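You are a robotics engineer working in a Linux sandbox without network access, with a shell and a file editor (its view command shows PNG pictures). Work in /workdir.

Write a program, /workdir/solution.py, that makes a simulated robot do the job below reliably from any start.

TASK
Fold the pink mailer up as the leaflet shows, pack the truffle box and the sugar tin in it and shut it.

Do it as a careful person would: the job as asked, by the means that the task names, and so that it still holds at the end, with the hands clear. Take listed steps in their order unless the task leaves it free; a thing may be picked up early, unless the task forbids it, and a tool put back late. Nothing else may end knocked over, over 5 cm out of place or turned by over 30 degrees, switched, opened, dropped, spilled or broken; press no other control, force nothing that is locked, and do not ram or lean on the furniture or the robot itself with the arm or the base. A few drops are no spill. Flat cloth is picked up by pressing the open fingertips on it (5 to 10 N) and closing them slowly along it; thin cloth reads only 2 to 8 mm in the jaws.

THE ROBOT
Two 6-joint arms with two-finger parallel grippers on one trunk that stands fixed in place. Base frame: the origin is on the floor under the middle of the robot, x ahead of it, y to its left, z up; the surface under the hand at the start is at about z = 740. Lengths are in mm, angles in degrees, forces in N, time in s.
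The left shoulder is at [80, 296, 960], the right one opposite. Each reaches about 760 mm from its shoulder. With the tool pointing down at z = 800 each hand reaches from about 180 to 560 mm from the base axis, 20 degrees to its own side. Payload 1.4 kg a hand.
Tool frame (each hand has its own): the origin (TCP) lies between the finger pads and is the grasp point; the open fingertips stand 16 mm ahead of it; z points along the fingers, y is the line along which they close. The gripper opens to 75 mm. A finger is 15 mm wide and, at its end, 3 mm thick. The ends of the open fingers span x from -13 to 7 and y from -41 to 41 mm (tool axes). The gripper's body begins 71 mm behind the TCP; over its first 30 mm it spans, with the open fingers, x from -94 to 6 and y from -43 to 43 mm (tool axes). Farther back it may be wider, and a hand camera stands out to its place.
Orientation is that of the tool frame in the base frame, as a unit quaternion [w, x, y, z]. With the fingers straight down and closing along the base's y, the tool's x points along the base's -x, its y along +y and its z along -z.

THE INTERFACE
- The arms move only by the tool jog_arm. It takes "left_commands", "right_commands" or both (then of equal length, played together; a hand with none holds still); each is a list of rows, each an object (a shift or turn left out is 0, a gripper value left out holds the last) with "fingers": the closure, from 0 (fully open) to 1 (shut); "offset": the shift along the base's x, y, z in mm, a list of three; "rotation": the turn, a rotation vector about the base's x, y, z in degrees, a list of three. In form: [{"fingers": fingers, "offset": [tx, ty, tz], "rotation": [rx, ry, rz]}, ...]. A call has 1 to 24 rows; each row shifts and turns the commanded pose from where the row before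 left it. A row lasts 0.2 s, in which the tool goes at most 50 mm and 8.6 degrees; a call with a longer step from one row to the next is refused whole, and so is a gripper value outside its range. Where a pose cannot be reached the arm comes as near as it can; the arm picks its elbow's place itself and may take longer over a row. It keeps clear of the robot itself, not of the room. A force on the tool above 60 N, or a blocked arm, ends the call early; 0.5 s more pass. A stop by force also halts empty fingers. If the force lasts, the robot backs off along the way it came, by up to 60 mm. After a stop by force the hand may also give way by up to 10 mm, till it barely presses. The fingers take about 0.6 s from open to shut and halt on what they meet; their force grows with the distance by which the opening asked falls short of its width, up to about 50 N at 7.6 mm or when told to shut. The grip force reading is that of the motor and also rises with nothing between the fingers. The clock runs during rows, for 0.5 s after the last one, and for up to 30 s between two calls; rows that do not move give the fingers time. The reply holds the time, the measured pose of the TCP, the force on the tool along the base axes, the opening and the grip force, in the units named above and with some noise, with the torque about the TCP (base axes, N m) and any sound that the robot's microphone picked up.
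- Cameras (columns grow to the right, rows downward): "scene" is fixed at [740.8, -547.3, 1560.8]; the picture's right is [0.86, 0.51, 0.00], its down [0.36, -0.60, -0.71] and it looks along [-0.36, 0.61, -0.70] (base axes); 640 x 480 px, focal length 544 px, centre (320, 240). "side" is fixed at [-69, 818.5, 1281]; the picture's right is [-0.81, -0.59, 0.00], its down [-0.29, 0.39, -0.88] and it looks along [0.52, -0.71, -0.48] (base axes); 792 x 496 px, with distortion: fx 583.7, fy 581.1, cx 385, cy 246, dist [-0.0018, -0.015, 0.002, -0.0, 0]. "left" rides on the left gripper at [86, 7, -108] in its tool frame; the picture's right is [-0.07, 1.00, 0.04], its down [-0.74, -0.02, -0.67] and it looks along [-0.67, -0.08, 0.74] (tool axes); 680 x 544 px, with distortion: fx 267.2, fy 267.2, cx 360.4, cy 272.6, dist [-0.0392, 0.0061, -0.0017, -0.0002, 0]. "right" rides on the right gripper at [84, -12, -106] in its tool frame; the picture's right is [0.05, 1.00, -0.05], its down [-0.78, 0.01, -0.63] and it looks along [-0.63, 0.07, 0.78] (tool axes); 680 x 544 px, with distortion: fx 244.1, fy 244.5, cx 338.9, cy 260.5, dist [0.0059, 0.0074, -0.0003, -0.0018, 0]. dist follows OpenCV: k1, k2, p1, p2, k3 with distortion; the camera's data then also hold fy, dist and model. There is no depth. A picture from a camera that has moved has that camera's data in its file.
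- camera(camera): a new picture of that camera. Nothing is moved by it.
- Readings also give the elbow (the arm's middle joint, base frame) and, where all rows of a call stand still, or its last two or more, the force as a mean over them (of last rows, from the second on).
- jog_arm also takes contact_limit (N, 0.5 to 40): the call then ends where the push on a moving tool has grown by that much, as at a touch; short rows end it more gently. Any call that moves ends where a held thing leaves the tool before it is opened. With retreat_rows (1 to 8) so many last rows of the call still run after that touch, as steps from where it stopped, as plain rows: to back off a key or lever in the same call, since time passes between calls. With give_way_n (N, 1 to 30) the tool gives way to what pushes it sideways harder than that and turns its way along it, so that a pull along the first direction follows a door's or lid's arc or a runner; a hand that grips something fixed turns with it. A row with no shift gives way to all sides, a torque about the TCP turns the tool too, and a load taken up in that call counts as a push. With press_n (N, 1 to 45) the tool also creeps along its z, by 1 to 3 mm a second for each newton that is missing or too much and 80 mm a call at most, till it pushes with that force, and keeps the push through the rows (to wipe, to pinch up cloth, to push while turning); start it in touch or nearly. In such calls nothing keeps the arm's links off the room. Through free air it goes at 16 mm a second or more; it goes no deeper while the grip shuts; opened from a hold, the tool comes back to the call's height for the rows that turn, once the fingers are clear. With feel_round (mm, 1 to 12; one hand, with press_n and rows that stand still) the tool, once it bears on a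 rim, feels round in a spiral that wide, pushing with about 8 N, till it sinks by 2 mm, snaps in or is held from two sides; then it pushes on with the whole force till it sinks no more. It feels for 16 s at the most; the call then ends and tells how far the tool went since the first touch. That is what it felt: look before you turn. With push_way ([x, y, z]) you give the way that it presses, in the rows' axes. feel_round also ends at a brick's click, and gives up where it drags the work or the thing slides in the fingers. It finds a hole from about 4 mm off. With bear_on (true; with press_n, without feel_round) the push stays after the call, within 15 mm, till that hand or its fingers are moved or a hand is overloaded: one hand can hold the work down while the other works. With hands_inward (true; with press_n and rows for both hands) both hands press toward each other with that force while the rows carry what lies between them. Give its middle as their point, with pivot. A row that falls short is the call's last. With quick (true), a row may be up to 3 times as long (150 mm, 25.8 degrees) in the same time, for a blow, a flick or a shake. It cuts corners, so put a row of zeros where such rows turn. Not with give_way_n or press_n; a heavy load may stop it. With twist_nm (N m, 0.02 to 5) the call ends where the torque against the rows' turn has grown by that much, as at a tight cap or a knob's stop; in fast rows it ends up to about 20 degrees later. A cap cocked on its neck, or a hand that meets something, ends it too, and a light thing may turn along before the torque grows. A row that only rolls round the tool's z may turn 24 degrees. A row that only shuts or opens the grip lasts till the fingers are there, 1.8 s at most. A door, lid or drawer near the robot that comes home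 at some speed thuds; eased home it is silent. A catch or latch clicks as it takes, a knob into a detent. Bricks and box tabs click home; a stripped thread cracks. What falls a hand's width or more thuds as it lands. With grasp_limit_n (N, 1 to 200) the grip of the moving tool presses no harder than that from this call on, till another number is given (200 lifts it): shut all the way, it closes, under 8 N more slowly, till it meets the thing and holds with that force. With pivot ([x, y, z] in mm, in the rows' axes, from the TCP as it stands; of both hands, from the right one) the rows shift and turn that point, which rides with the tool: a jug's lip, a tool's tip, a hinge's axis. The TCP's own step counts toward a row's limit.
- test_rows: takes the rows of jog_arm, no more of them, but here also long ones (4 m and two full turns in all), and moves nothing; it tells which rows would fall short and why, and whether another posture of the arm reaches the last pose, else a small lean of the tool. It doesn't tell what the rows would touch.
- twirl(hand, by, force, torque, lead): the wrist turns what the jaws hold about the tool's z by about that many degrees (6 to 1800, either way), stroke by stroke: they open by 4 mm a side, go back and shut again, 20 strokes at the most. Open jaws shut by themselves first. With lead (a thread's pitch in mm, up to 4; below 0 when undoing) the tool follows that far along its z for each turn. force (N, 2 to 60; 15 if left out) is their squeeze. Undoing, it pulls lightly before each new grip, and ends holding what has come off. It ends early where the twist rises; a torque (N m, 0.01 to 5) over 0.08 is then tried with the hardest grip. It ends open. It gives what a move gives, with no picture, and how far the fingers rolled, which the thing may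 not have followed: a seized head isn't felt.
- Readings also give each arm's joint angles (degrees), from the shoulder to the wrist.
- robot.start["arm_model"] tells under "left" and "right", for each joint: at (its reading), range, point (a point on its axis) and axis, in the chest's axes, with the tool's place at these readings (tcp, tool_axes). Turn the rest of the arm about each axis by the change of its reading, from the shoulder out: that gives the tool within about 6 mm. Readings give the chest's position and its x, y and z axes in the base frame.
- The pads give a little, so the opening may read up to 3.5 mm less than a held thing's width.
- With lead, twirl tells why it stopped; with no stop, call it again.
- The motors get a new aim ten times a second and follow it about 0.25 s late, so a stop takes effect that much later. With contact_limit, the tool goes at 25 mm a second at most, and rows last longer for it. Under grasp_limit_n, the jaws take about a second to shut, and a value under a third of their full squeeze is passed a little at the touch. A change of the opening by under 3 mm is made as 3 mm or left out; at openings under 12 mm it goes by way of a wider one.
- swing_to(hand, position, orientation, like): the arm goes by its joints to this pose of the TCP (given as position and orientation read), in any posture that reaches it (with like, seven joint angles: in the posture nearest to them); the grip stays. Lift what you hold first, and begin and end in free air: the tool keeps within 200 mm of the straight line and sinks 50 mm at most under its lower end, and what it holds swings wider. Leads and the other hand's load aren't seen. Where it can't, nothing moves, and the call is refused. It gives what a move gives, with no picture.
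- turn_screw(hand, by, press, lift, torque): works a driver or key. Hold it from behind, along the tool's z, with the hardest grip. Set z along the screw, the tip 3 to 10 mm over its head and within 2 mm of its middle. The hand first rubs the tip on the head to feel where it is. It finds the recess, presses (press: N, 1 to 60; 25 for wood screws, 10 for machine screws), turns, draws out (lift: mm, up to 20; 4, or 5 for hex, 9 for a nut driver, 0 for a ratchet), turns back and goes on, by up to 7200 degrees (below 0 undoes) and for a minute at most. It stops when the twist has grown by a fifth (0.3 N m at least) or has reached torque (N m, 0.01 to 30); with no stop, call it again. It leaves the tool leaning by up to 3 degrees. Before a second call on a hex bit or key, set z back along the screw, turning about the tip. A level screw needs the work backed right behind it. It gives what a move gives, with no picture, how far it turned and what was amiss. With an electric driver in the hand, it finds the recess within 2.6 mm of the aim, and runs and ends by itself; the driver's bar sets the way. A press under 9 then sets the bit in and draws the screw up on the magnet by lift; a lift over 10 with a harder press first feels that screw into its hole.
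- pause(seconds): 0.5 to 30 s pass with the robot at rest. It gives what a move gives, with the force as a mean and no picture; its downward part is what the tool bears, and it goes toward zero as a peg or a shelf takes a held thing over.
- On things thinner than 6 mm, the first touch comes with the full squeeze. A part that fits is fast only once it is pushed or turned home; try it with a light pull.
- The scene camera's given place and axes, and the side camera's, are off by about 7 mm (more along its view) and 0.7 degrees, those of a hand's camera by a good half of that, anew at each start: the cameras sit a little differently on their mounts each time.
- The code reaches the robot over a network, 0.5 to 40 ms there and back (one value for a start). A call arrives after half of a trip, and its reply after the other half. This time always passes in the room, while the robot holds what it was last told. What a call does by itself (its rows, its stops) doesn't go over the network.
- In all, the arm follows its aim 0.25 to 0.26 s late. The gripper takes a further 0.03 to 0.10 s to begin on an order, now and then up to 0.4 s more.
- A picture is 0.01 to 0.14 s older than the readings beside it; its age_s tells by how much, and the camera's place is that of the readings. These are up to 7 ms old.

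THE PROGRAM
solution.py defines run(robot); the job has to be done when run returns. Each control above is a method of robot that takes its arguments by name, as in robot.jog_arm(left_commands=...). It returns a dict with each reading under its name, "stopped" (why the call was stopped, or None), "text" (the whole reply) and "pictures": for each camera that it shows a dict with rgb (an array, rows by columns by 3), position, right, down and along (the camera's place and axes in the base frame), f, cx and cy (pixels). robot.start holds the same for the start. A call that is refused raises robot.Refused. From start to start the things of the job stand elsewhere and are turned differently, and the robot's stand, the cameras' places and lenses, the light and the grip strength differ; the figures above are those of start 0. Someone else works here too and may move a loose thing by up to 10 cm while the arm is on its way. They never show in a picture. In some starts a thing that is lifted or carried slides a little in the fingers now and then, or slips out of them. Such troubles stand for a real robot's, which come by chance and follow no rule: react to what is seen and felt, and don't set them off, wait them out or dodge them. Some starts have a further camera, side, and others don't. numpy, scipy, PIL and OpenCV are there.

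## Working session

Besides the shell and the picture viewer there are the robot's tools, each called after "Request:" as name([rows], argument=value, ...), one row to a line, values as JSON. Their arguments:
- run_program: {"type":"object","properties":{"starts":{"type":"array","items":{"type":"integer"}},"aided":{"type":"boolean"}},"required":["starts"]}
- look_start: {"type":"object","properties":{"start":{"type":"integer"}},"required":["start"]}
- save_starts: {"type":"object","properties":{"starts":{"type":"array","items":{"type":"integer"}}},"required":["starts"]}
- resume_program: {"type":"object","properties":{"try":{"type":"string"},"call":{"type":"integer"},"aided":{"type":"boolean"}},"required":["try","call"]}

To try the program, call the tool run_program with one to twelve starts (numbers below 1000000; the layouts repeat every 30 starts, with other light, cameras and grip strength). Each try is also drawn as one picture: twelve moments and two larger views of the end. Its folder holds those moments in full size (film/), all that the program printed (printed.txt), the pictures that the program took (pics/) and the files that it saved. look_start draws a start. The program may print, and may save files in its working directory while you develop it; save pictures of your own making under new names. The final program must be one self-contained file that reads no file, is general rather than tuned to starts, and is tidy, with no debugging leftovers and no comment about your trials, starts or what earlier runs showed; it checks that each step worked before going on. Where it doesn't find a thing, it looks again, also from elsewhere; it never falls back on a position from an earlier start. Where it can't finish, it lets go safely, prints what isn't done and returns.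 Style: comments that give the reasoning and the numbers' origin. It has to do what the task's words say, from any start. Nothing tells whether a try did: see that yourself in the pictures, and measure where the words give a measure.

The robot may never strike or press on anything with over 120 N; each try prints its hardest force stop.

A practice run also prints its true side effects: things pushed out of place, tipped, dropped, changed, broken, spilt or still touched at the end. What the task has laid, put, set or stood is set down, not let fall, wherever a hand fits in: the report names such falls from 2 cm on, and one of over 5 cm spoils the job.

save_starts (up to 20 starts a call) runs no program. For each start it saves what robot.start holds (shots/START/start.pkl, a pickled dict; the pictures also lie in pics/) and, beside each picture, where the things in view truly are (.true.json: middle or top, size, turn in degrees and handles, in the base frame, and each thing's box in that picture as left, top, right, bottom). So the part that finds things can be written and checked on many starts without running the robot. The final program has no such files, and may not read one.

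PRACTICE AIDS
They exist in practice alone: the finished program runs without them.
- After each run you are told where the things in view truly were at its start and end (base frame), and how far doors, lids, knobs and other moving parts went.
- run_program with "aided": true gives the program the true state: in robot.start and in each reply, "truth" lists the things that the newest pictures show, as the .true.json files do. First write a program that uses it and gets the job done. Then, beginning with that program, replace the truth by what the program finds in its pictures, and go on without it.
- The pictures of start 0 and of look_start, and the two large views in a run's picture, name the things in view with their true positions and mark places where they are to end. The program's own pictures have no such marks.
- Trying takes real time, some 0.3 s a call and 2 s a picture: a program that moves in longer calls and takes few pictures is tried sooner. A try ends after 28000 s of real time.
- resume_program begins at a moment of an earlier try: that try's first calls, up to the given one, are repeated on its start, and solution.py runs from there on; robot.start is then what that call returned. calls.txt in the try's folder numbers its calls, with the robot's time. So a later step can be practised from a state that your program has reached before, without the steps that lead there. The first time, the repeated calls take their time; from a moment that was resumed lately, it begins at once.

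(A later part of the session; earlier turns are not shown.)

```bash
cd /workdir/dev; cat e.py; cat mk.sh; ./mk.sh; wc -l ../solution.py; df -h /workdir | tail -1
```

```text
def main(robot): go(Rig(Wrap(robot)))
#!/bin/bash
cd /workdir; cat src/*.py dev/harness.py dev/seq.py dev/e.py > solution.py; python -m py_compile solution.py
2778 ../solution.py
/dev/vda        252G   13G   69G  16% /
```

Request:
run_program(starts=[43,49,51,52,57,38,75,76,47,55], aided=true)

```text
start 43: the program ran to its end; ended at 1072 s after 578 calls; force stops 0; side effects: none; picture: runs/122_start43/film.png
truly, at the start (base frame, mm): pink mailer middle [412.0, 200.0, 737.0], turned -68.0 degrees; truffle box middle [496.0, 504.0, 747.0], turned 157.0 degrees; pink mailer inside top [416.0, 202.0, 738.0], turned -68.0 degrees; sugar tin middle [649.0, -118.0, 744.0], turned -13.0 degrees; battery middle [482.0, -380.0, 750.0], turned -73.0 degrees; battery rest middle [501.0, -375.0, 743.0], turned -73.0 degrees; battery middle [520.0, -369.0, 750.0], turned -73.0 degrees; copper post middle [281.0, 595.0, 766.0], turned -32.0 degrees; copper post middle [240.0, 666.0, 766.0], turned -37.0 degrees; marquee heart middle [599.0, -525.0, 748.0], turned -87.0 degrees; copper post middle [249.0, 780.0, 766.0], turned 69.0 degrees; white globe middle [663.0, -269.0, 760.0], turned 14.0 degrees; pink mailer left inner wall middle [336.0, 385.0, 737.0], turned to -0.0 degrees (shut 90.0, open 0.0); copper post middle [179.0, 807.0, 766.0], turned -10.0 degrees; white globe middle [649.0, -212.0, 760.0], turned 14.0 degrees; pink mailer left wall top middle [350.0, 352.0, 737.0], turned to -0.0 degrees (shut 90.0, open 0.0)
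truly, at the end (base frame, mm): pink mailer middle [421.0, -3.0, 737.0], turned -92.0 degrees; truffle box middle [454.0, -2.0, 750.0], turned 88.0 degrees; sugar tin middle [402.0, -20.0, 747.0], turned 35.0 degrees; battery middle [482.0, -380.0, 750.0], turned -73.0 degrees; battery rest middle [501.0, -375.0, 743.0], turned -73.0 degrees; battery middle [520.0, -369.0, 750.0], turned -73.0 degrees; pink mailer right wall top middle [417.0, -93.0, 804.0], turned to 92.0 degrees (shut 90.0, open 0.0); pink mailer left wall top middle [424.0, 87.0, 804.0], turned to 93.8 degrees (shut 90.0, open 0.0); pink mailer right outer wall middle [417.0, -96.0, 771.0], turned to 89.6 degrees (shut 90.0, open 0.0); pink mailer left front ear middle [392.0, 88.0, 769.0], turned to 89.5 degrees (shut 90.0, open 0.0); copper post middle [281.0, 595.0, 766.0], turned -32.0 degrees; pink mailer right inner wall middle [417.0, -89.0, 771.0], turned to 87.3 degrees (shut 90.0, open 0.0); pink mailer right lid wing middle [419.0, -83.0, 777.0], turned to 93.8 degrees (shut 90.0, open 0.0); pink mailer left outer wall middle [425.0, 90.0, 771.0], turned to 89.6 degrees (shut 90.0, open 0.0); pink mailer left inner wall middle [424.0, 83.0, 770.0], turned to 85.6 degrees (shut 90.0, open 0.0); pink mailer left lid wing middle [425.0, 77.0, 777.0], turned to 94.9 degrees (shut 90.0, open 0.0)
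truly, parts that move: pink mailer left inner wall turns from 90 (shut) to 0 (open) degrees: -0 at the start, -0.1 to 124.7 on the way, 85.6 at the end; pink mailer left wall top turns from 90 (shut) to 0 (open) degrees: -0 at the start, -0.1 to 94.9 on the way, 93.8 at the end; pink mailer left outer wall turns from 90 (shut) to 0 (open) degrees: -0 at the start, -1.9 to 90.5 on the way, 89.6 at the end; pink mailer left front ear turns from 90 (shut) to 0 (open) degrees: -0 at the start, -78.1 to 148.9 on the way, 89.5 at the end; pink mailer left back ear turns from 90 (shut) to 0 (open) degrees: 0 at the start, 0 to 148.5 on the way, 89.5 at the end; pink mailer front wall turns from 90 (shut) to 0 (open) degrees: 0 at the start, 0 to 161.2 on the way, 89.4 at the end; pink mailer back wall turns from 90 (shut) to 0 (open) degrees: -0 at the start, -0 to 91.1 on the way, 90.8 at the end; pink mailer left lid wing turns from 90 (shut) to 0 (open) degrees: 0 at the start, 0 to 162.4 on the way, 94.9 at the end
The mailer is folded, packed and shut.

start 49: the program ran to its end; ended at 1071 s after 595 calls; force stops 0; side effects: none; picture: runs/122_start49/film.png
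truly, at the start (base frame, mm): pink mailer middle [485.0, -52.0, 741.0], turned -122.0 degrees; truffle box middle [491.0, 223.0, 751.0], turned 176.0 degrees; pink mailer inside top [488.0, -54.0, 742.0], turned -122.0 degrees; sugar tin middle [465.0, -319.0, 749.0], turned 62.0 degrees; pink mailer right inner wall middle [380.0, -223.0, 741.0], turned to 0.0 degrees (shut 90.0, open 0.0); pink mailer right wall top middle [399.0, -192.0, 741.0], turned to 0.0 degrees (shut 90.0, open 0.0); pink mailer front wall middle [407.0, -4.0, 741.0], turned to 0.0 degrees (shut 90.0, open 0.0); pink mailer right outer wall middle [418.0, -160.0, 741.0], turned to -0.0 degrees (shut 90.0, open 0.0); pink mailer right front ear middle [346.0, -103.0, 741.0], turned to -0.0 degrees (shut 90.0, open 0.0); pink mailer left front ear middle [469.0, 95.0, 741.0], turned to -0.0 degrees (shut 90.0, open 0.0); pink mailer right back ear middle [502.0, -199.0, 741.0], turned to 0.0 degrees (shut 90.0, open 0.0); pink mailer left outer wall middle [552.0, 56.0, 741.0], turned to -0.0 degrees (shut 90.0, open 0.0); pink mailer left wall top middle [571.0, 87.0, 741.0], turned to -0.0 degrees (shut 90.0, open 0.0); pink mailer right lid wing middle [585.0, -240.0, 741.0], turned to 0.0 degrees (shut 90.0, open 0.0); pink mailer back wall middle [564.0, -101.0, 741.0], turned to -0.0 degrees (shut 90.0, open 0.0); pink mailer left inner wall middle [590.0, 118.0, 741.0], turned to -0.0 degrees (shut 90.0, open 0.0)
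truly, at the end (base frame, mm): pink mailer middle [423.0, -2.0, 741.0], turned -92.0 degrees; truffle box middle [454.0, -4.0, 754.0], turned 87.0 degrees; pink mailer inside top [427.0, -2.0, 742.0], turned -92.0 degrees; sugar tin middle [403.0, -15.0, 752.0], turned 61.0 degrees; copper post middle [498.0, 345.0, 770.0], turned -65.0 degrees; copper post middle [479.0, 471.0, 770.0], turned -50.0 degrees; white globe middle [397.0, -532.0, 765.0], turned 18.0 degrees; white globe middle [455.0, -512.0, 765.0], turned 18.0 degrees; pink mailer right wall top middle [420.0, -92.0, 808.0], turned to 91.8 degrees (shut 90.0, open 0.0); battery middle [258.0, -553.0, 755.0], turned -112.0 degrees; pink mailer left wall top middle [426.0, 88.0, 808.0], turned to 93.7 degrees (shut 90.0, open 0.0); battery middle [297.0, -569.0, 755.0], turned -112.0 degrees; battery rest middle [277.0, -561.0, 747.0], turned -112.0 degrees; pink mailer right front ear middle [387.0, -91.0, 773.0], turned to 89.5 degrees (shut 90.0, open 0.0); pink mailer left front ear middle [393.0, 89.0, 773.0], turned to 89.5 degrees (shut 90.0, open 0.0); pink mailer right outer wall middle [420.0, -96.0, 775.0], turned to 89.6 degrees (shut 90.0, open 0.0)
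truly, parts that move: pink mailer right inner wall turns from 90 (shut) to 0 (open) degrees: 0 at the start, 0 to 125.4 on the way, 87.6 at the end; pink mailer right wall top turns from 90 (shut) to 0 (open) degrees: 0 at the start, 0 to 94.9 on the way, 91.8 at the end; pink mailer front wall turns from 90 (shut) to 0 (open) degrees: 0 at the start, 0 to 160.2 on the way, 89.4 at the end; pink mailer right outer wall turns from 90 (shut) to 0 (open) degrees: -0 at the start, -0 to 90.5 on the way, 89.6 at the end; pink mailer right front ear turns from 90 (shut) to 0 (open) degrees: -0 at the start, -75.1 to 149.5 on the way, 89.5 at the end; pink mailer left front ear turns from 90 (shut) to 0 (open) degrees: -0 at the start, -75.1 to 149.8 on the way, 89.5 at the end; pink mailer right back ear turns from 90 (shut) to 0 (open) degrees: 0 at the start, 0 to 156.9 on the way, 89.5 at the end; pink mailer left outer wall turns from 90 (shut) to 0 (open) degrees: -0 at the start, -0 to 90.5 on the way, 89.6 at the end
The mailer is folded, packed and shut.

start 51: the program ran to its end; ended at 736 s after 408 calls; force stops 0; side effects: none; picture: runs/122_start51/film.png
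truly, at the start (base frame, mm): pink mailer middle [382.0, 38.0, 747.0], turned -86.0 degrees; truffle box middle [544.0, 301.0, 755.0], turned 23.0 degrees; pink mailer inside top [386.0, 38.0, 748.0], turned -86.0 degrees; sugar tin middle [346.0, -356.0, 754.0], turned 160.0 degrees; copper post middle [259.0, 445.0, 776.0], turned 49.0 degrees; copper post middle [250.0, 502.0, 776.0], turned -23.0 degrees; copper post middle [292.0, 380.0, 776.0], turned -50.0 degrees; copper post middle [254.0, 605.0, 776.0], turned -49.0 degrees; pink mailer right front ear middle [300.0, -85.0, 747.0], turned to -0.0 degrees (shut 90.0, open 0.0); pink mailer front wall middle [290.0, 30.0, 747.0], turned to 0.0 degrees (shut 90.0, open 0.0); napkin holder middle [477.0, 493.0, 760.0], turned -79.0 degrees; pink mailer right outer wall middle [392.0, -89.0, 747.0], turned to -0.0 degrees (shut 90.0, open 0.0); pink mailer right wall top middle [394.0, -126.0, 746.0], turned to 0.0 degrees (shut 90.0, open 0.0); pink mailer right inner wall middle [397.0, -162.0, 746.0], turned to 0.0 degrees (shut 90.0, open 0.0); pink mailer left inner wall middle [366.0, 237.0, 747.0], turned to -0.0 degrees (shut 90.0, open 0.0); pink mailer right back ear middle [482.0, -71.0, 747.0], turned to -0.0 degrees (shut 90.0, open 0.0)
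truly, at the end (base frame, mm): pink mailer middle [395.0, 57.0, 787.0], turned -126.0 degrees; truffle box middle [544.0, 301.0, 755.0], turned 23.0 degrees; pink mailer inside top [398.0, 55.0, 785.0], turned -126.0 degrees; sugar tin middle [346.0, -356.0, 754.0], turned 160.0 degrees; copper post middle [292.0, 380.0, 776.0], turned -50.0 degrees; copper post middle [259.0, 445.0, 776.0], turned 49.0 degrees; copper post middle [250.0, 502.0, 776.0], turned -23.0 degrees; pink mailer right inner wall middle [360.0, -94.0, 853.0], turned to 32.1 degrees (shut 90.0, open 0.0); pink mailer left front ear middle [447.0, 131.0, 831.0], turned to 88.1 degrees (shut 90.0, open 0.0); pink mailer left outer wall middle [477.0, 141.0, 805.0], turned to 46.2 degrees (shut 90.0, open 0.0); pink mailer left wall top middle [507.0, 151.0, 824.0], turned to 3.5 degrees (shut 90.0, open 0.0); pink mailer right wall top middle [343.0, -76.0, 827.0], turned to 4.1 degrees (shut 90.0, open 0.0); napkin holder middle [477.0, 493.0, 760.0], turned -79.0 degrees; pink mailer front wall middle [379.0, 69.0, 851.0], turned to 92.0 degrees (shut 90.0, open 0.0); pink mailer left inner wall middle [531.0, 142.0, 850.0], turned to 31.3 degrees (shut 90.0, open 0.0); white globe middle [478.0, -564.0, 770.0], turned -56.0 degrees
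truly, parts that move: pink mailer right front ear turns from 90 (shut) to 0 (open) degrees: -0 at the start, -74.6 to 150.4 on the way, 88.5 at the end; pink mailer front wall turns from 90 (shut) to 0 (open) degrees: 0 at the start, 0 to 160.1 on the way, 92 at the end; pink mailer right outer wall turns from 90 (shut) to 0 (open) degrees: -0 at the start, -0 to 90.4 on the way, 50.3 at the end; pink mailer right wall top turns from 90 (shut) to 0 (open) degrees: 0 at the start, 0 to 15.8 on the way, 4.1 at the end; pink mailer right inner wall turns from 90 (shut) to 0 (open) degrees: 0 at the start, 0 to 58.9 on the way, 32.1 at the end; pink mailer left inner wall turns from 90 (shut) to 0 (open) degrees: -0 at the start, -0.1 to 60.2 on the way, 31.3 at the end; pink mailer right back ear turns from 90 (shut) to 0 (open) degrees: -0 at the start, -0 to 153.6 on the way, 89.8 at the end; pink mailer left wall top turns from 90 (shut) to 0 (open) degrees: -0 at the start, -0 to 15.7 on the way, 3.5 at the end
Could not close the right side: the mailer is not as it was expected.
Trying again: the mailer is not as it was expected.
Trying again: the mailer is not as it was expected.
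Giving up: the mailer is not as it was expected. Not done: close the right side, close the left side, pack the truffle box, pack the sugar tin, fold the right lid wing, fold the left lid wing, fold the tuck flap, tuck in the lid, press home the lid.

start 52: the program ran to its end; ended at 1054 s after 577 calls; force stops 0; side effects: none; picture: runs/122_start52/film.png
truly, at the start (base frame, mm): pink mailer middle [360.0, -45.0, 742.0], turned -123.0 degrees; truffle box middle [605.0, 130.0, 751.0], turned -99.0 degrees; pink mailer inside top [363.0, -47.0, 743.0], turned -123.0 degrees; sugar tin middle [360.0, -307.0, 749.0], turned 114.0 degrees; copper post middle [338.0, 412.0, 771.0], turned 0.0 degrees; copper post middle [364.0, 464.0, 771.0], turned -46.0 degrees; copper post middle [338.0, 348.0, 771.0], turned -9.0 degrees; pink mailer right back ear middle [372.0, -192.0, 742.0], turned to 0.0 degrees (shut 90.0, open 0.0); pink mailer right wall top middle [270.0, -182.0, 742.0], turned to 0.0 degrees (shut 90.0, open 0.0); pink mailer right inner wall middle [250.0, -212.0, 742.0], turned to 0.0 degrees (shut 90.0, open 0.0); pink mailer right outer wall middle [290.0, -151.0, 742.0], turned to -0.0 degrees (shut 90.0, open 0.0); copper post middle [347.0, 583.0, 771.0], turned -8.0 degrees; pink mailer right lid wing middle [455.0, -235.0, 742.0], turned to 0.0 degrees (shut 90.0, open 0.0); pink mailer right front ear middle [220.0, -92.0, 742.0], turned to -0.0 degrees (shut 90.0, open 0.0); pink mailer back wall middle [437.0, -95.0, 742.0], turned to -0.0 degrees (shut 90.0, open 0.0); pink mailer lid middle [513.0, -145.0, 742.0], turned to -0.0 degrees (shut 90.0, open 0.0)
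truly, at the end (base frame, mm): pink mailer middle [406.0, -9.0, 742.0], turned -92.0 degrees; truffle box middle [440.0, -6.0, 754.0], turned 88.0 degrees; pink mailer inside top [410.0, -9.0, 743.0], turned -92.0 degrees; sugar tin middle [389.0, -23.0, 752.0], turned 114.0 degrees; copper post middle [338.0, 348.0, 771.0], turned -9.0 degrees; copper post middle [338.0, 412.0, 771.0], turned 0.0 degrees; copper post middle [364.0, 464.0, 771.0], turned -46.0 degrees; white globe middle [425.0, -514.0, 765.0], turned 34.0 degrees; white globe middle [375.0, -547.0, 765.0], turned 34.0 degrees; pink mailer right wall top middle [403.0, -99.0, 809.0], turned to 92.0 degrees (shut 90.0, open 0.0); pink mailer right front ear middle [370.0, -98.0, 774.0], turned to 89.5 degrees (shut 90.0, open 0.0); pink mailer right outer wall middle [403.0, -103.0, 775.0], turned to 89.6 degrees (shut 90.0, open 0.0); pink mailer left wall top middle [409.0, 81.0, 809.0], turned to 93.5 degrees (shut 90.0, open 0.0); globe holder middle [417.0, -555.0, 746.0], turned -56.0 degrees; pink mailer right inner wall middle [404.0, -95.0, 775.0], turned to 87.4 degrees (shut 90.0, open 0.0); pink mailer right lid wing middle [405.0, -89.0, 782.0], turned to 94.6 degrees (shut 90.0, open 0.0)
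truly, parts that move: pink mailer right back ear turns from 90 (shut) to 0 (open) degrees: 0 at the start, 0 to 154.3 on the way, 89.5 at the end; pink mailer right wall top turns from 90 (shut) to 0 (open) degrees: 0 at the start, 0 to 95 on the way, 92 at the end; pink mailer right inner wall turns from 90 (shut) to 0 (open) degrees: 0 at the start, 0 to 124.2 on the way, 87.4 at the end; pink mailer right outer wall turns from 90 (shut) to 0 (open) degrees: -0 at the start, -0 to 90.5 on the way, 89.6 at the end; pink mailer right lid wing turns from 90 (shut) to 0 (open) degrees: 0 at the start, 0 to 160.1 on the way, 94.6 at the end; pink mailer right front ear turns from 90 (shut) to 0 (open) degrees: -0 at the start, -74.1 to 150.3 on the way, 89.5 at the end; pink mailer back wall turns from 90 (shut) to 0 (open) degrees: -0 at the start, -0.6 to 91.1 on the way, 90.8 at the end; pink mailer lid turns from 90 (shut) to 0 (open) degrees: -0 at the start, -25.1 to 91.5 on the way, 91.5 at the end
The mailer is folded, packed and shut.

start 57: the program ran to its end; ended at 1014 s after 579 calls; force stops 0; side effects: none; picture: runs/122_start57/film.png
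truly, at the start (base frame, mm): pink mailer middle [405.0, 88.0, 740.0], turned -82.0 degrees; truffle box middle [471.0, 417.0, 749.0], turned -113.0 degrees; pink mailer inside top [409.0, 88.0, 741.0], turned -82.0 degrees; sugar tin middle [490.0, -221.0, 747.0], turned 97.0 degrees; copper post middle [262.0, 584.0, 769.0], turned 34.0 degrees; copper post middle [312.0, 603.0, 769.0], turned 14.0 degrees; copper post middle [325.0, 518.0, 769.0], turned 9.0 degrees; copper post middle [259.0, 661.0, 769.0], turned -12.0 degrees; white globe middle [468.0, -446.0, 763.0], turned 36.0 degrees; battery middle [314.0, -525.0, 752.0], turned -88.0 degrees; battery middle [275.0, -526.0, 752.0], turned -88.0 degrees; battery rest middle [294.0, -525.0, 745.0], turned -88.0 degrees; white globe middle [501.0, -493.0, 763.0], turned 36.0 degrees; white globe middle [515.0, -412.0, 763.0], turned 36.0 degrees; globe holder middle [508.0, -452.0, 744.0], turned -54.0 degrees; white globe middle [549.0, -459.0, 763.0], turned 36.0 degrees
truly, at the end (base frame, mm): pink mailer middle [414.0, -3.0, 740.0], turned -94.0 degrees; truffle box middle [446.0, -2.0, 752.0], turned 86.0 degrees; sugar tin middle [395.0, -15.0, 750.0], turned 81.0 degrees; white globe middle [468.0, -446.0, 763.0], turned 36.0 degrees; copper post middle [325.0, 518.0, 769.0], turned 9.0 degrees; battery middle [314.0, -525.0, 752.0], turned -88.0 degrees; white globe middle [515.0, -412.0, 763.0], turned 36.0 degrees; battery middle [275.0, -526.0, 752.0], turned -88.0 degrees; battery rest middle [294.0, -525.0, 745.0], turned -88.0 degrees; white globe middle [501.0, -493.0, 763.0], turned 36.0 degrees; globe holder middle [508.0, -452.0, 744.0], turned -54.0 degrees; pink mailer right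 wall top middle [408.0, -93.0, 806.0], turned to 92.4 degrees (shut 90.0, open 0.0); pink mailer left wall top middle [420.0, 87.0, 806.0], turned to 93.6 degrees (shut 90.0, open 0.0); white globe middle [549.0, -459.0, 763.0], turned 36.0 degrees; pink mailer right outer wall middle [408.0, -96.0, 773.0], turned to 89.6 degrees (shut 90.0, open 0.0); pink mailer left front ear middle [387.0, 89.0, 772.0], turned to 89.5 degrees (shut 90.0, open 0.0)
truly, parts that move: pink mailer left inner wall turns from 90 (shut) to 0 (open) degrees: -0 at the start, -0 to 127.3 on the way, 85.8 at the end; pink mailer left wall top turns from 90 (shut) to 0 (open) degrees: -0 at the start, -0 to 94.9 on the way, 93.6 at the end; pink mailer left outer wall turns from 90 (shut) to 0 (open) degrees: -0 at the start, -1 to 90.5 on the way, 89.6 at the end; pink mailer left front ear turns from 90 (shut) to 0 (open) degrees: -0 at the start, -75.3 to 149.3 on the way, 89.5 at the end; pink mailer left back ear turns from 90 (shut) to 0 (open) degrees: 0 at the start, 0 to 148.4 on the way, 89.5 at the end; pink mailer front wall turns from 90 (shut) to 0 (open) degrees: 0 at the start, 0 to 160.3 on the way, 89.4 at the end; pink mailer back wall turns from 90 (shut) to 0 (open) degrees: -0 at the start, -0.8 to 91.1 on the way, 90.8 at the end; pink mailer right front ear turns from 90 (shut) to 0 (open) degrees: -0 at the start, -75.3 to 149.7 on the way, 89.5 at the end
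The mailer is folded, packed and shut.

start 38: the program ran to its end; ended at 264 s after 139 calls; force stops 0; side effects: none; picture: runs/122_start38/film.png
truly, at the start (base frame, mm): pink mailer middle [457.0, 134.0, 751.0], turned -134.0 degrees; truffle box middle [577.0, 418.0, 761.0], turned 91.0 degrees; pink mailer inside top [460.0, 131.0, 753.0], turned -134.0 degrees; sugar tin middle [398.0, -199.0, 760.0], turned 113.0 degrees; pink mailer right inner wall middle [317.0, -9.0, 751.0], turned to 0.0 degrees (shut 90.0, open 0.0); copper post middle [355.0, 534.0, 781.0], turned 32.0 degrees; pink mailer right wall top middle [342.0, 17.0, 751.0], turned to 0.0 degrees (shut 90.0, open 0.0); copper post middle [319.0, 635.0, 781.0], turned -12.0 degrees; pink mailer right outer wall middle [368.0, 43.0, 751.0], turned to -0.0 degrees (shut 90.0, open 0.0); pink mailer right front ear middle [311.0, 115.0, 751.0], turned to -0.0 degrees (shut 90.0, open 0.0); pink mailer right back ear middle [441.0, -13.0, 751.0], turned to 0.0 degrees (shut 90.0, open 0.0); copper post middle [383.0, 684.0, 781.0], turned 12.0 degrees; pink mailer right lid wing middle [513.0, -71.0, 751.0], turned to 0.0 degrees (shut 90.0, open 0.0); copper post middle [346.0, 745.0, 781.0], turned -11.0 degrees; pink mailer front wall middle [391.0, 198.0, 751.0], turned to 0.0 degrees (shut 90.0, open 0.0); pink mailer back wall middle [523.0, 69.0, 751.0], turned to -0.0 degrees (shut 90.0, open 0.0)
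truly, at the end (base frame, mm): pink mailer middle [457.0, 134.0, 751.0], turned -134.0 degrees; truffle box middle [577.0, 418.0, 761.0], turned 91.0 degrees; pink mailer inside top [460.0, 131.0, 753.0], turned -134.0 degrees; sugar tin middle [517.0, -239.0, 760.0], turned 83.0 degrees; battery middle [308.0, -368.0, 765.0], turned -119.0 degrees; battery middle [343.0, -387.0, 765.0], turned -119.0 degrees; battery rest middle [325.0, -378.0, 757.0], turned -119.0 degrees; white globe middle [447.0, -357.0, 775.0], turned 28.0 degrees; white globe middle [475.0, -409.0, 775.0], turned 28.0 degrees; white globe middle [499.0, -329.0, 775.0], turned 28.0 degrees; pink mailer front wall middle [391.0, 198.0, 752.0], turned to 0.0 degrees (shut 90.0, open 0.0); globe holder middle [487.0, -369.0, 756.0], turned -62.0 degrees; pink mailer left front ear middle [474.0, 281.0, 752.0], turned to -0.0 degrees (shut 90.0, open 0.0); copper post middle [355.0, 534.0, 781.0], turned 32.0 degrees; white globe middle [527.0, -381.0, 775.0], turned 28.0 degrees; pink mailer right front ear middle [311.0, 115.0, 752.0], turned to 0.0 degrees (shut 90.0, open 0.0)
truly, parts that move: pink mailer right inner wall turns from 90 (shut) to 0 (open) degrees: 0 at the start, 0 to 0 on the way, -0 at the end; pink mailer right wall top turns from 90 (shut) to 0 (open) degrees: 0 at the start, 0 to 0 on the way, -0 at the end; pink mailer right outer wall turns from 90 (shut) to 0 (open) degrees: -0 at the start, -0 to -0 on the way, 0 at the end; pink mailer right front ear turns from 90 (shut) to 0 (open) degrees: -0 at the start, -0 to -0 on the way, 0 at the end; pink mailer right back ear turns from 90 (shut) to 0 (open) degrees: 0 at the start, 0 to 0 on the way, 0 at the end;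 pink mailer right lid wing turns from 90 (shut) to 0 (open) degrees: 0 at the start, 0 to 0 on the way, 0 at the end; pink mailer front wall turns from 90 (shut) to 0 (open) degrees: 0 at the start, 0 to 0 on the way, 0 at the end; pink mailer back wall turns from 90 (shut) to 0 (open) degrees: -0 at the start, -0 to -0 on the way, -0 at the end
Could not lift the left back ear: no free way for the left arm.
Could not lift the left back ear: no free way for the left arm.
Could not lift the left back ear: no free way for the left arm.
Could not lift the left back ear: no free way for the left arm.
Could not lift the left back ear: no free way for the left arm.
Giving up: 5 attempts to lift the left back ear have failed. Not done: lift the left back ear, fold the left back ear, lift the right back ear, fold the right back ear, lift the front wall, fold the front wall, fold the left front ear, fold the right front ear, lift the left inner wall, lift the right inner wall, raise the left outer wall, raise the right outer wall, close the right side, close the left side, pack the truffle box, pack the sugar tin, fold the right lid wing, fold the left lid wing, fold the tuck flap, tuck in the lid, press home the lid.

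start 75: the program crashed; ended at 719 s after 422 calls; force stops 0; side effects: none; picture: runs/122_start75/film.png
truly, at the start (base frame, mm): pink mailer middle [480.0, 181.0, 743.0], turned -86.0 degrees; truffle box middle [711.0, 404.0, 754.0], turned 108.0 degrees; pink mailer inside top [484.0, 181.0, 745.0], turned -86.0 degrees; sugar tin middle [470.0, -187.0, 752.0], turned 55.0 degrees; copper post middle [340.0, 665.0, 773.0], turned 10.0 degrees; copper post middle [406.0, 609.0, 773.0], turned 27.0 degrees; copper post middle [372.0, 705.0, 773.0], turned 27.0 degrees; pink mailer right front ear middle [397.0, 59.0, 743.0], turned to -0.0 degrees (shut 90.0, open 0.0); copper post middle [348.0, 807.0, 773.0], turned 39.0 degrees; pink mailer right inner wall middle [493.0, -19.0, 743.0], turned to 0.0 degrees (shut 90.0, open 0.0); pink mailer right wall top middle [491.0, 17.0, 743.0], turned to 0.0 degrees (shut 90.0, open 0.0); pink mailer right outer wall middle [488.0, 54.0, 743.0], turned to -0.0 degrees (shut 90.0, open 0.0); pink mailer front wall middle [388.0, 175.0, 743.0], turned to 0.0 degrees (shut 90.0, open 0.0); pink mailer left inner wall middle [466.0, 381.0, 743.0], turned to -0.0 degrees (shut 90.0, open 0.0); pink mailer left front ear middle [381.0, 291.0, 743.0], turned to -0.0 degrees (shut 90.0, open 0.0); pink mailer left wall top middle [469.0, 344.0, 743.0], turned to -0.0 degrees (shut 90.0, open 0.0)
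truly, at the end (base frame, mm): pink mailer middle [447.0, -5.0, 743.0], turned -88.0 degrees; truffle box middle [711.0, 404.0, 754.0], turned 108.0 degrees; pink mailer inside top [451.0, -4.0, 745.0], turned -88.0 degrees; sugar tin middle [494.0, -399.0, 752.0], turned 55.0 degrees; pink mailer tuck flap middle [509.0, -3.0, 955.0], turned to -0.0 degrees (shut 90.0, open 0.0); pink mailer left wall top middle [445.0, 86.0, 810.0], turned to 93.2 degrees (shut 90.0, open 0.0); pink mailer left lid wing middle [505.0, 104.0, 868.0], turned to 0.8 degrees (shut 90.0, open 0.0); pink mailer right lid wing middle [511.0, -110.0, 868.0], turned to 0.8 degrees (shut 90.0, open 0.0); pink mailer left front ear middle [412.0, 85.0, 776.0], turned to 89.5 degrees (shut 90.0, open 0.0); pink mailer right wall top middle [450.0, -95.0, 810.0], turned to 92.0 degrees (shut 90.0, open 0.0); pink mailer lid middle [508.0, -3.0, 868.0], turned to 0.1 degrees (shut 90.0, open 0.0); pink mailer left outer wall middle [445.0, 89.0, 777.0], turned to 89.6 degrees (shut 90.0, open 0.0); pink mailer left inner wall middle [445.0, 82.0, 777.0], turned to 86.2 degrees (shut 90.0, open 0.0); pink mailer front wall middle [388.0, -6.0, 777.0], turned to 89.0 degrees (shut 90.0, open 0.0); pink mailer right front ear middle [416.0, -96.0, 776.0], turned to 89.5 degrees (shut 90.0, open 0.0); pink mailer right inner wall middle [449.0, -91.0, 777.0], turned to 87.4 degrees (shut 90.0, open 0.0)
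truly, parts that move: pink mailer right front ear turns from 90 (shut) to 0 (open) degrees: -0 at the start, -77.1 to 149.9 on the way, 89.5 at the end; pink mailer right inner wall turns from 90 (shut) to 0 (open) degrees: 0 at the start, -0.2 to 130.2 on the way, 87.4 at the end; pink mailer right wall top turns from 90 (shut) to 0 (open) degrees: 0 at the start, -0.9 to 94.1 on the way, 92 at the end; pink mailer right outer wall turns from 90 (shut) to 0 (open) degrees: -0 at the start, -0 to 90.5 on the way, 89.6 at the end; pink mailer front wall turns from 90 (shut) to 0 (open) degrees: 0 at the start, 0 to 160.9 on the way, 89 at the end; pink mailer left inner wall turns from 90 (shut) to 0 (open) degrees: -0 at the start, -0.1 to 129.7 on the way, 86.2 at the end; pink mailer left front ear turns from 90 (shut) to 0 (open) degrees: -0 at the start, -77.1 to 150.1 on the way, 89.5 at the end; pink mailer left wall top turns from 90 (shut) to 0 (open) degrees: -0 at the start, -0.1 to 94.9 on the way, 93.2 at the end
Could not pack the truffle box: no free way for the left arm.
FAIL KeyError('truffle box') [('go', 2691), ('run', 2587), ('do_job', 2568), ('act', 2677), ('pack', 2089), ('pick_up', 1964)]

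start 76: the program ran to its end; ended at 1036 s after 583 calls; force stops 0; side effects: none; picture: runs/122_start76/film.png
truly, at the start (base frame, mm): pink mailer middle [348.0, 171.0, 742.0], turned -50.0 degrees; truffle box middle [251.0, 486.0, 751.0], turned -108.0 degrees; pink mailer inside top [351.0, 174.0, 743.0], turned -50.0 degrees; sugar tin middle [471.0, -263.0, 750.0], turned 155.0 degrees; battery middle [426.0, -392.0, 755.0], turned -30.0 degrees; battery middle [446.0, -356.0, 755.0], turned -30.0 degrees; pink mailer left outer wall middle [267.0, 269.0, 742.0], turned to -0.0 degrees (shut 90.0, open 0.0); battery rest middle [436.0, -374.0, 748.0], turned -30.0 degrees; pink mailer left wall top middle [243.0, 297.0, 742.0], turned to -0.0 degrees (shut 90.0, open 0.0); pink mailer left back ear middle [343.0, 319.0, 742.0], turned to 0.0 degrees (shut 90.0, open 0.0); pink mailer left inner wall middle [220.0, 325.0, 742.0], turned to -0.0 degrees (shut 90.0, open 0.0); pink mailer left front ear middle [204.0, 202.0, 742.0], turned to -0.0 degrees (shut 90.0, open 0.0); pink mailer back wall middle [419.0, 231.0, 742.0], turned to -0.0 degrees (shut 90.0, open 0.0); pink mailer front wall middle [278.0, 112.0, 742.0], turned to 0.0 degrees (shut 90.0, open 0.0); pink mailer left lid wing middle [420.0, 372.0, 742.0], turned to 0.0 degrees (shut 90.0, open 0.0); white globe middle [543.0, -331.0, 766.0], turned 65.0 degrees
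truly, at the end (base frame, mm): pink mailer middle [409.0, -5.0, 742.0], turned -95.0 degrees; truffle box middle [444.0, -4.0, 754.0], turned 85.0 degrees; pink mailer inside top [413.0, -6.0, 743.0], turned -95.0 degrees; sugar tin middle [394.0, -17.0, 753.0], turned 152.0 degrees; battery middle [426.0, -392.0, 755.0], turned -30.0 degrees; battery middle [446.0, -356.0, 755.0], turned -30.0 degrees; battery rest middle [436.0, -374.0, 748.0], turned -30.0 degrees; white globe middle [543.0, -331.0, 766.0], turned 65.0 degrees; pink mailer right wall top middle [401.0, -95.0, 809.0], turned to 92.5 degrees (shut 90.0, open 0.0); pink mailer left wall top middle [417.0, 85.0, 809.0], turned to 93.7 degrees (shut 90.0, open 0.0); copper post middle [154.0, 504.0, 771.0], turned 12.0 degrees; pink mailer right outer wall middle [401.0, -98.0, 776.0], turned to 89.6 degrees (shut 90.0, open 0.0); pink mailer right front ear middle [368.0, -92.0, 774.0], turned to 89.5 degrees (shut 90.0, open 0.0); white globe middle [569.0, -276.0, 766.0], turned 65.0 degrees; pink mailer left front ear middle [385.0, 87.0, 774.0], turned to 89.5 degrees (shut 90.0, open 0.0); pink mailer right inner wall middle [402.0, -91.0, 776.0], turned to 86.9 degrees (shut 90.0, open 0.0)
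truly, parts that move: pink mailer left outer wall turns from 90 (shut) to 0 (open) degrees: -0 at the start, -0.5 to 90.5 on the way, 89.6 at the end; pink mailer left wall top turns from 90 (shut) to 0 (open) degrees: -0 at the start, -0 to 94.8 on the way, 93.7 at the end; pink mailer left back ear turns from 90 (shut) to 0 (open) degrees: 0 at the start, 0 to 159.5 on the way, 89.5 at the end; pink mailer left inner wall turns from 90 (shut) to 0 (open) degrees: -0 at the start, -0 to 123.1 on the way, 85.7 at the end; pink mailer left front ear turns from 90 (shut) to 0 (open) degrees: -0 at the start, -77.2 to 149 on the way, 89.5 at the end; pink mailer back wall turns from 90 (shut) to 0 (open) degrees: -0 at the start, -0 to 91.1 on the way, 90.8 at the end; pink mailer front wall turns from 90 (shut) to 0 (open) degrees: 0 at the start, 0 to 160.9 on the way, 89.4 at the end; pink mailer left lid wing turns from 90 (shut) to 0 (open) degrees: 0 at the start, 0 to 163.8 on the way, 96.8 at the end
The mailer is folded, packed and shut.

start 47: the program ran to its end; ended at 1048 s after 570 calls; force stops 0; side effects: none; picture: runs/122_start47/film.png
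truly, at the start (base frame, mm): pink mailer middle [425.0, -119.0, 748.0], turned -86.0 degrees; truffle box middle [401.0, 232.0, 758.0], turned 136.0 degrees; pink mailer inside top [429.0, -119.0, 750.0], turned -86.0 degrees; sugar tin middle [613.0, -315.0, 757.0], turned -106.0 degrees; pink mailer left inner wall middle [410.0, 80.0, 748.0], turned to -0.0 degrees (shut 90.0, open 0.0); pink mailer left wall top middle [413.0, 44.0, 748.0], turned to -0.0 degrees (shut 90.0, open 0.0); pink mailer left front ear middle [326.0, -10.0, 748.0], turned to -0.0 degrees (shut 90.0, open 0.0); pink mailer left outer wall middle [416.0, 7.0, 748.0], turned to -0.0 degrees (shut 90.0, open 0.0); battery middle [345.0, -652.0, 762.0], turned -106.0 degrees; battery rest middle [364.0, -658.0, 755.0], turned -106.0 degrees; pink mailer left back ear middle [507.0, 3.0, 748.0], turned to 0.0 degrees (shut 90.0, open 0.0); battery middle [384.0, -664.0, 762.0], turned -106.0 degrees; pink mailer front wall middle [333.0, -126.0, 748.0], turned to 0.0 degrees (shut 90.0, open 0.0); copper post middle [375.0, 338.0, 778.0], turned -56.0 degrees; pink mailer right inner wall middle [440.0, -319.0, 748.0], turned to 0.0 degrees (shut 90.0, open 0.0); pink mailer right front ear middle [343.0, -242.0, 748.0], turned to -0.0 degrees (shut 90.0, open 0.0)
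truly, at the end (base frame, mm): truffle box middle [449.0, 7.0, 761.0], turned 89.0 degrees; sugar tin middle [395.0, -12.0, 760.0], turned -104.0 degrees; copper post middle [375.0, 338.0, 778.0], turned -56.0 degrees; copper post middle [344.0, 439.0, 778.0], turned 16.0 degrees; copper post middle [337.0, 502.0, 778.0], turned -30.0 degrees; copper post middle [416.0, 551.0, 778.0], turned -34.0 degrees; pink mailer left wall top middle [418.0, 93.0, 815.0], turned to 94.0 degrees (shut 90.0, open 0.0); pink mailer right wall top middle [415.0, -87.0, 815.0], turned to 91.5 degrees (shut 90.0, open 0.0); pink mailer left front ear middle [385.0, 94.0, 781.0], turned to 89.5 degrees (shut 90.0, open 0.0); pink mailer left outer wall middle [418.0, 97.0, 782.0], turned to 89.6 degrees (shut 90.0, open 0.0); pink mailer right front ear middle [382.0, -86.0, 781.0], turned to 89.5 degrees (shut 90.0, open 0.0); pink mailer right outer wall middle [414.0, -90.0, 782.0], turned to 89.6 degrees (shut 90.0, open 0.0); pink mailer left inner wall middle [418.0, 90.0, 782.0], turned to 85.3 degrees (shut 90.0, open 0.0); pink mailer left lid wing middle [419.0, 82.0, 788.0], turned to 96.7 degrees (shut 90.0, open 0.0); pink mailer right inner wall middle [415.0, -83.0, 782.0], turned to 87.9 degrees (shut 90.0, open 0.0); pink mailer right lid wing middle [416.0, -77.0, 788.0], turned to 94.1 degrees (shut 90.0, open 0.0)
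truly, parts that move: pink mailer left inner wall turns from 90 (shut) to 0 (open) degrees: -0 at the start, -0 to 123.5 on the way, 85.3 at the end; pink mailer left wall top turns from 90 (shut) to 0 (open) degrees: -0 at the start, -0 to 95 on the way, 94 at the end; pink mailer left front ear turns from 90 (shut) to 0 (open) degrees: -0 at the start, -76.6 to 149.6 on the way, 89.5 at the end; pink mailer left outer wall turns from 90 (shut) to 0 (open) degrees: -0 at the start, -1.5 to 90.4 on the way, 89.6 at the end; pink mailer left back ear turns from 90 (shut) to 0 (open) degrees: 0 at the start, 0 to 153.1 on the way, 89.5 at the end; pink mailer front wall turns from 90 (shut) to 0 (open) degrees: 0 at the start, 0 to 160.7 on the way, 89.4 at the end; pink mailer right inner wall turns from 90 (shut) to 0 (open) degrees: 0 at the start, 0 to 124.2 on the way, 87.9 at the end; pink mailer right front ear turns from 90 (shut) to 0 (open) degrees: -0 at the start, -76.6 to 150.5 on the way, 89.5 at the end
The mailer is folded, packed and shut.

start 55: the program ran to its end; ended at 1075 s after 600 calls; force stops 0; side effects: none; picture: runs/122_start55/film.png
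truly, at the start (base frame, mm): pink mailer middle [451.0, -92.0, 747.0], turned -39.0 degrees; truffle box middle [552.0, 294.0, 757.0], turned -79.0 degrees; pink mailer inside top [454.0, -89.0, 749.0], turned -39.0 degrees; sugar tin middle [380.0, -268.0, 755.0], turned -132.0 degrees; pink mailer left inner wall middle [296.0, 35.0, 747.0], turned to 0.0 degrees (shut 90.0, open 0.0); pink mailer left wall top middle [324.0, 12.0, 747.0], turned to 0.0 degrees (shut 90.0, open 0.0); pink mailer left back ear middle [419.0, 53.0, 747.0], turned to 0.0 degrees (shut 90.0, open 0.0); pink mailer left outer wall middle [353.0, -11.0, 747.0], turned to -0.0 degrees (shut 90.0, open 0.0); pink mailer left lid wing middle [485.0, 118.0, 747.0], turned to 0.0 degrees (shut 90.0, open 0.0); pink mailer left front ear middle [303.0, -89.0, 747.0], turned to -0.0 degrees (shut 90.0, open 0.0); pink mailer front wall middle [393.0, -163.0, 747.0], turned to 0.0 degrees (shut 90.0, open 0.0); pink mailer back wall middle [510.0, -20.0, 747.0], turned to -0.0 degrees (shut 90.0, open 0.0); pink mailer right front ear middle [483.0, -236.0, 747.0], turned to -0.0 degrees (shut 90.0, open 0.0); pink mailer lid middle [567.0, 50.0, 747.0], turned to -0.0 degrees (shut 90.0, open 0.0); white globe middle [389.0, -389.0, 771.0], turned -52.0 degrees; battery middle [247.0, -420.0, 761.0], turned -62.0 degrees
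truly, at the end (base frame, mm): pink mailer middle [406.0, -1.0, 747.0], turned -92.0 degrees; truffle box middle [441.0, 3.0, 760.0], turned -92.0 degrees; pink mailer inside top [410.0, -1.0, 749.0], turned -92.0 degrees; sugar tin middle [390.0, -14.0, 758.0], turned -154.0 degrees; white globe middle [389.0, -389.0, 771.0], turned -52.0 degrees; white globe middle [342.0, -427.0, 771.0], turned -52.0 degrees; white globe middle [427.0, -437.0, 771.0], turned -52.0 degrees; battery middle [247.0, -420.0, 761.0], turned -62.0 degrees; globe holder middle [384.0, -432.0, 752.0], turned -142.0 degrees; white globe middle [379.0, -474.0, 771.0], turned -52.0 degrees; copper post middle [356.0, 503.0, 777.0], turned -55.0 degrees; battery rest middle [229.0, -430.0, 754.0], turned -62.0 degrees; battery middle [211.0, -439.0, 761.0], turned -62.0 degrees; copper post middle [415.0, 522.0, 777.0], turned 10.0 degrees; pink mailer right wall top middle [403.0, -91.0, 814.0], turned to 93.4 degrees (shut 90.0, open 0.0); pink mailer left wall top middle [409.0, 89.0, 814.0], turned to 93.6 degrees (shut 90.0, open 0.0)
truly, parts that move: pink mailer left inner wall turns from 90 (shut) to 0 (open) degrees: 0 at the start, 0 to 126.6 on the way, 85.7 at the end; pink mailer left wall top turns from 90 (shut) to 0 (open) degrees: 0 at the start, 0 to 94.9 on the way, 93.6 at the end; pink mailer left back ear turns from 90 (shut) to 0 (open) degrees: 0 at the start, 0 to 152.3 on the way, 89.5 at the end; pink mailer left outer wall turns from 90 (shut) to 0 (open) degrees: -0 at the start, -0.6 to 90.5 on the way, 89.6 at the end; pink mailer left lid wing turns from 90 (shut) to 0 (open) degrees: 0 at the start, -1.3 to 162.1 on the way, 95.1 at the end; pink mailer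 left front ear turns from 90 (shut) to 0 (open) degrees: -0 at the start, -76.4 to 149.7 on the way, 89.5 at the end; pink mailer front wall turns from 90 (shut) to 0 (open) degrees: 0 at the start, 0 to 160.6 on the way, 89.4 at the end; pink mailer back wall turns from 90 (shut) to 0 (open) degrees: -0 at the start, -1.1 to 91.1 on the way, 90.8 at the end
The mailer is folded, packed and shut.
```

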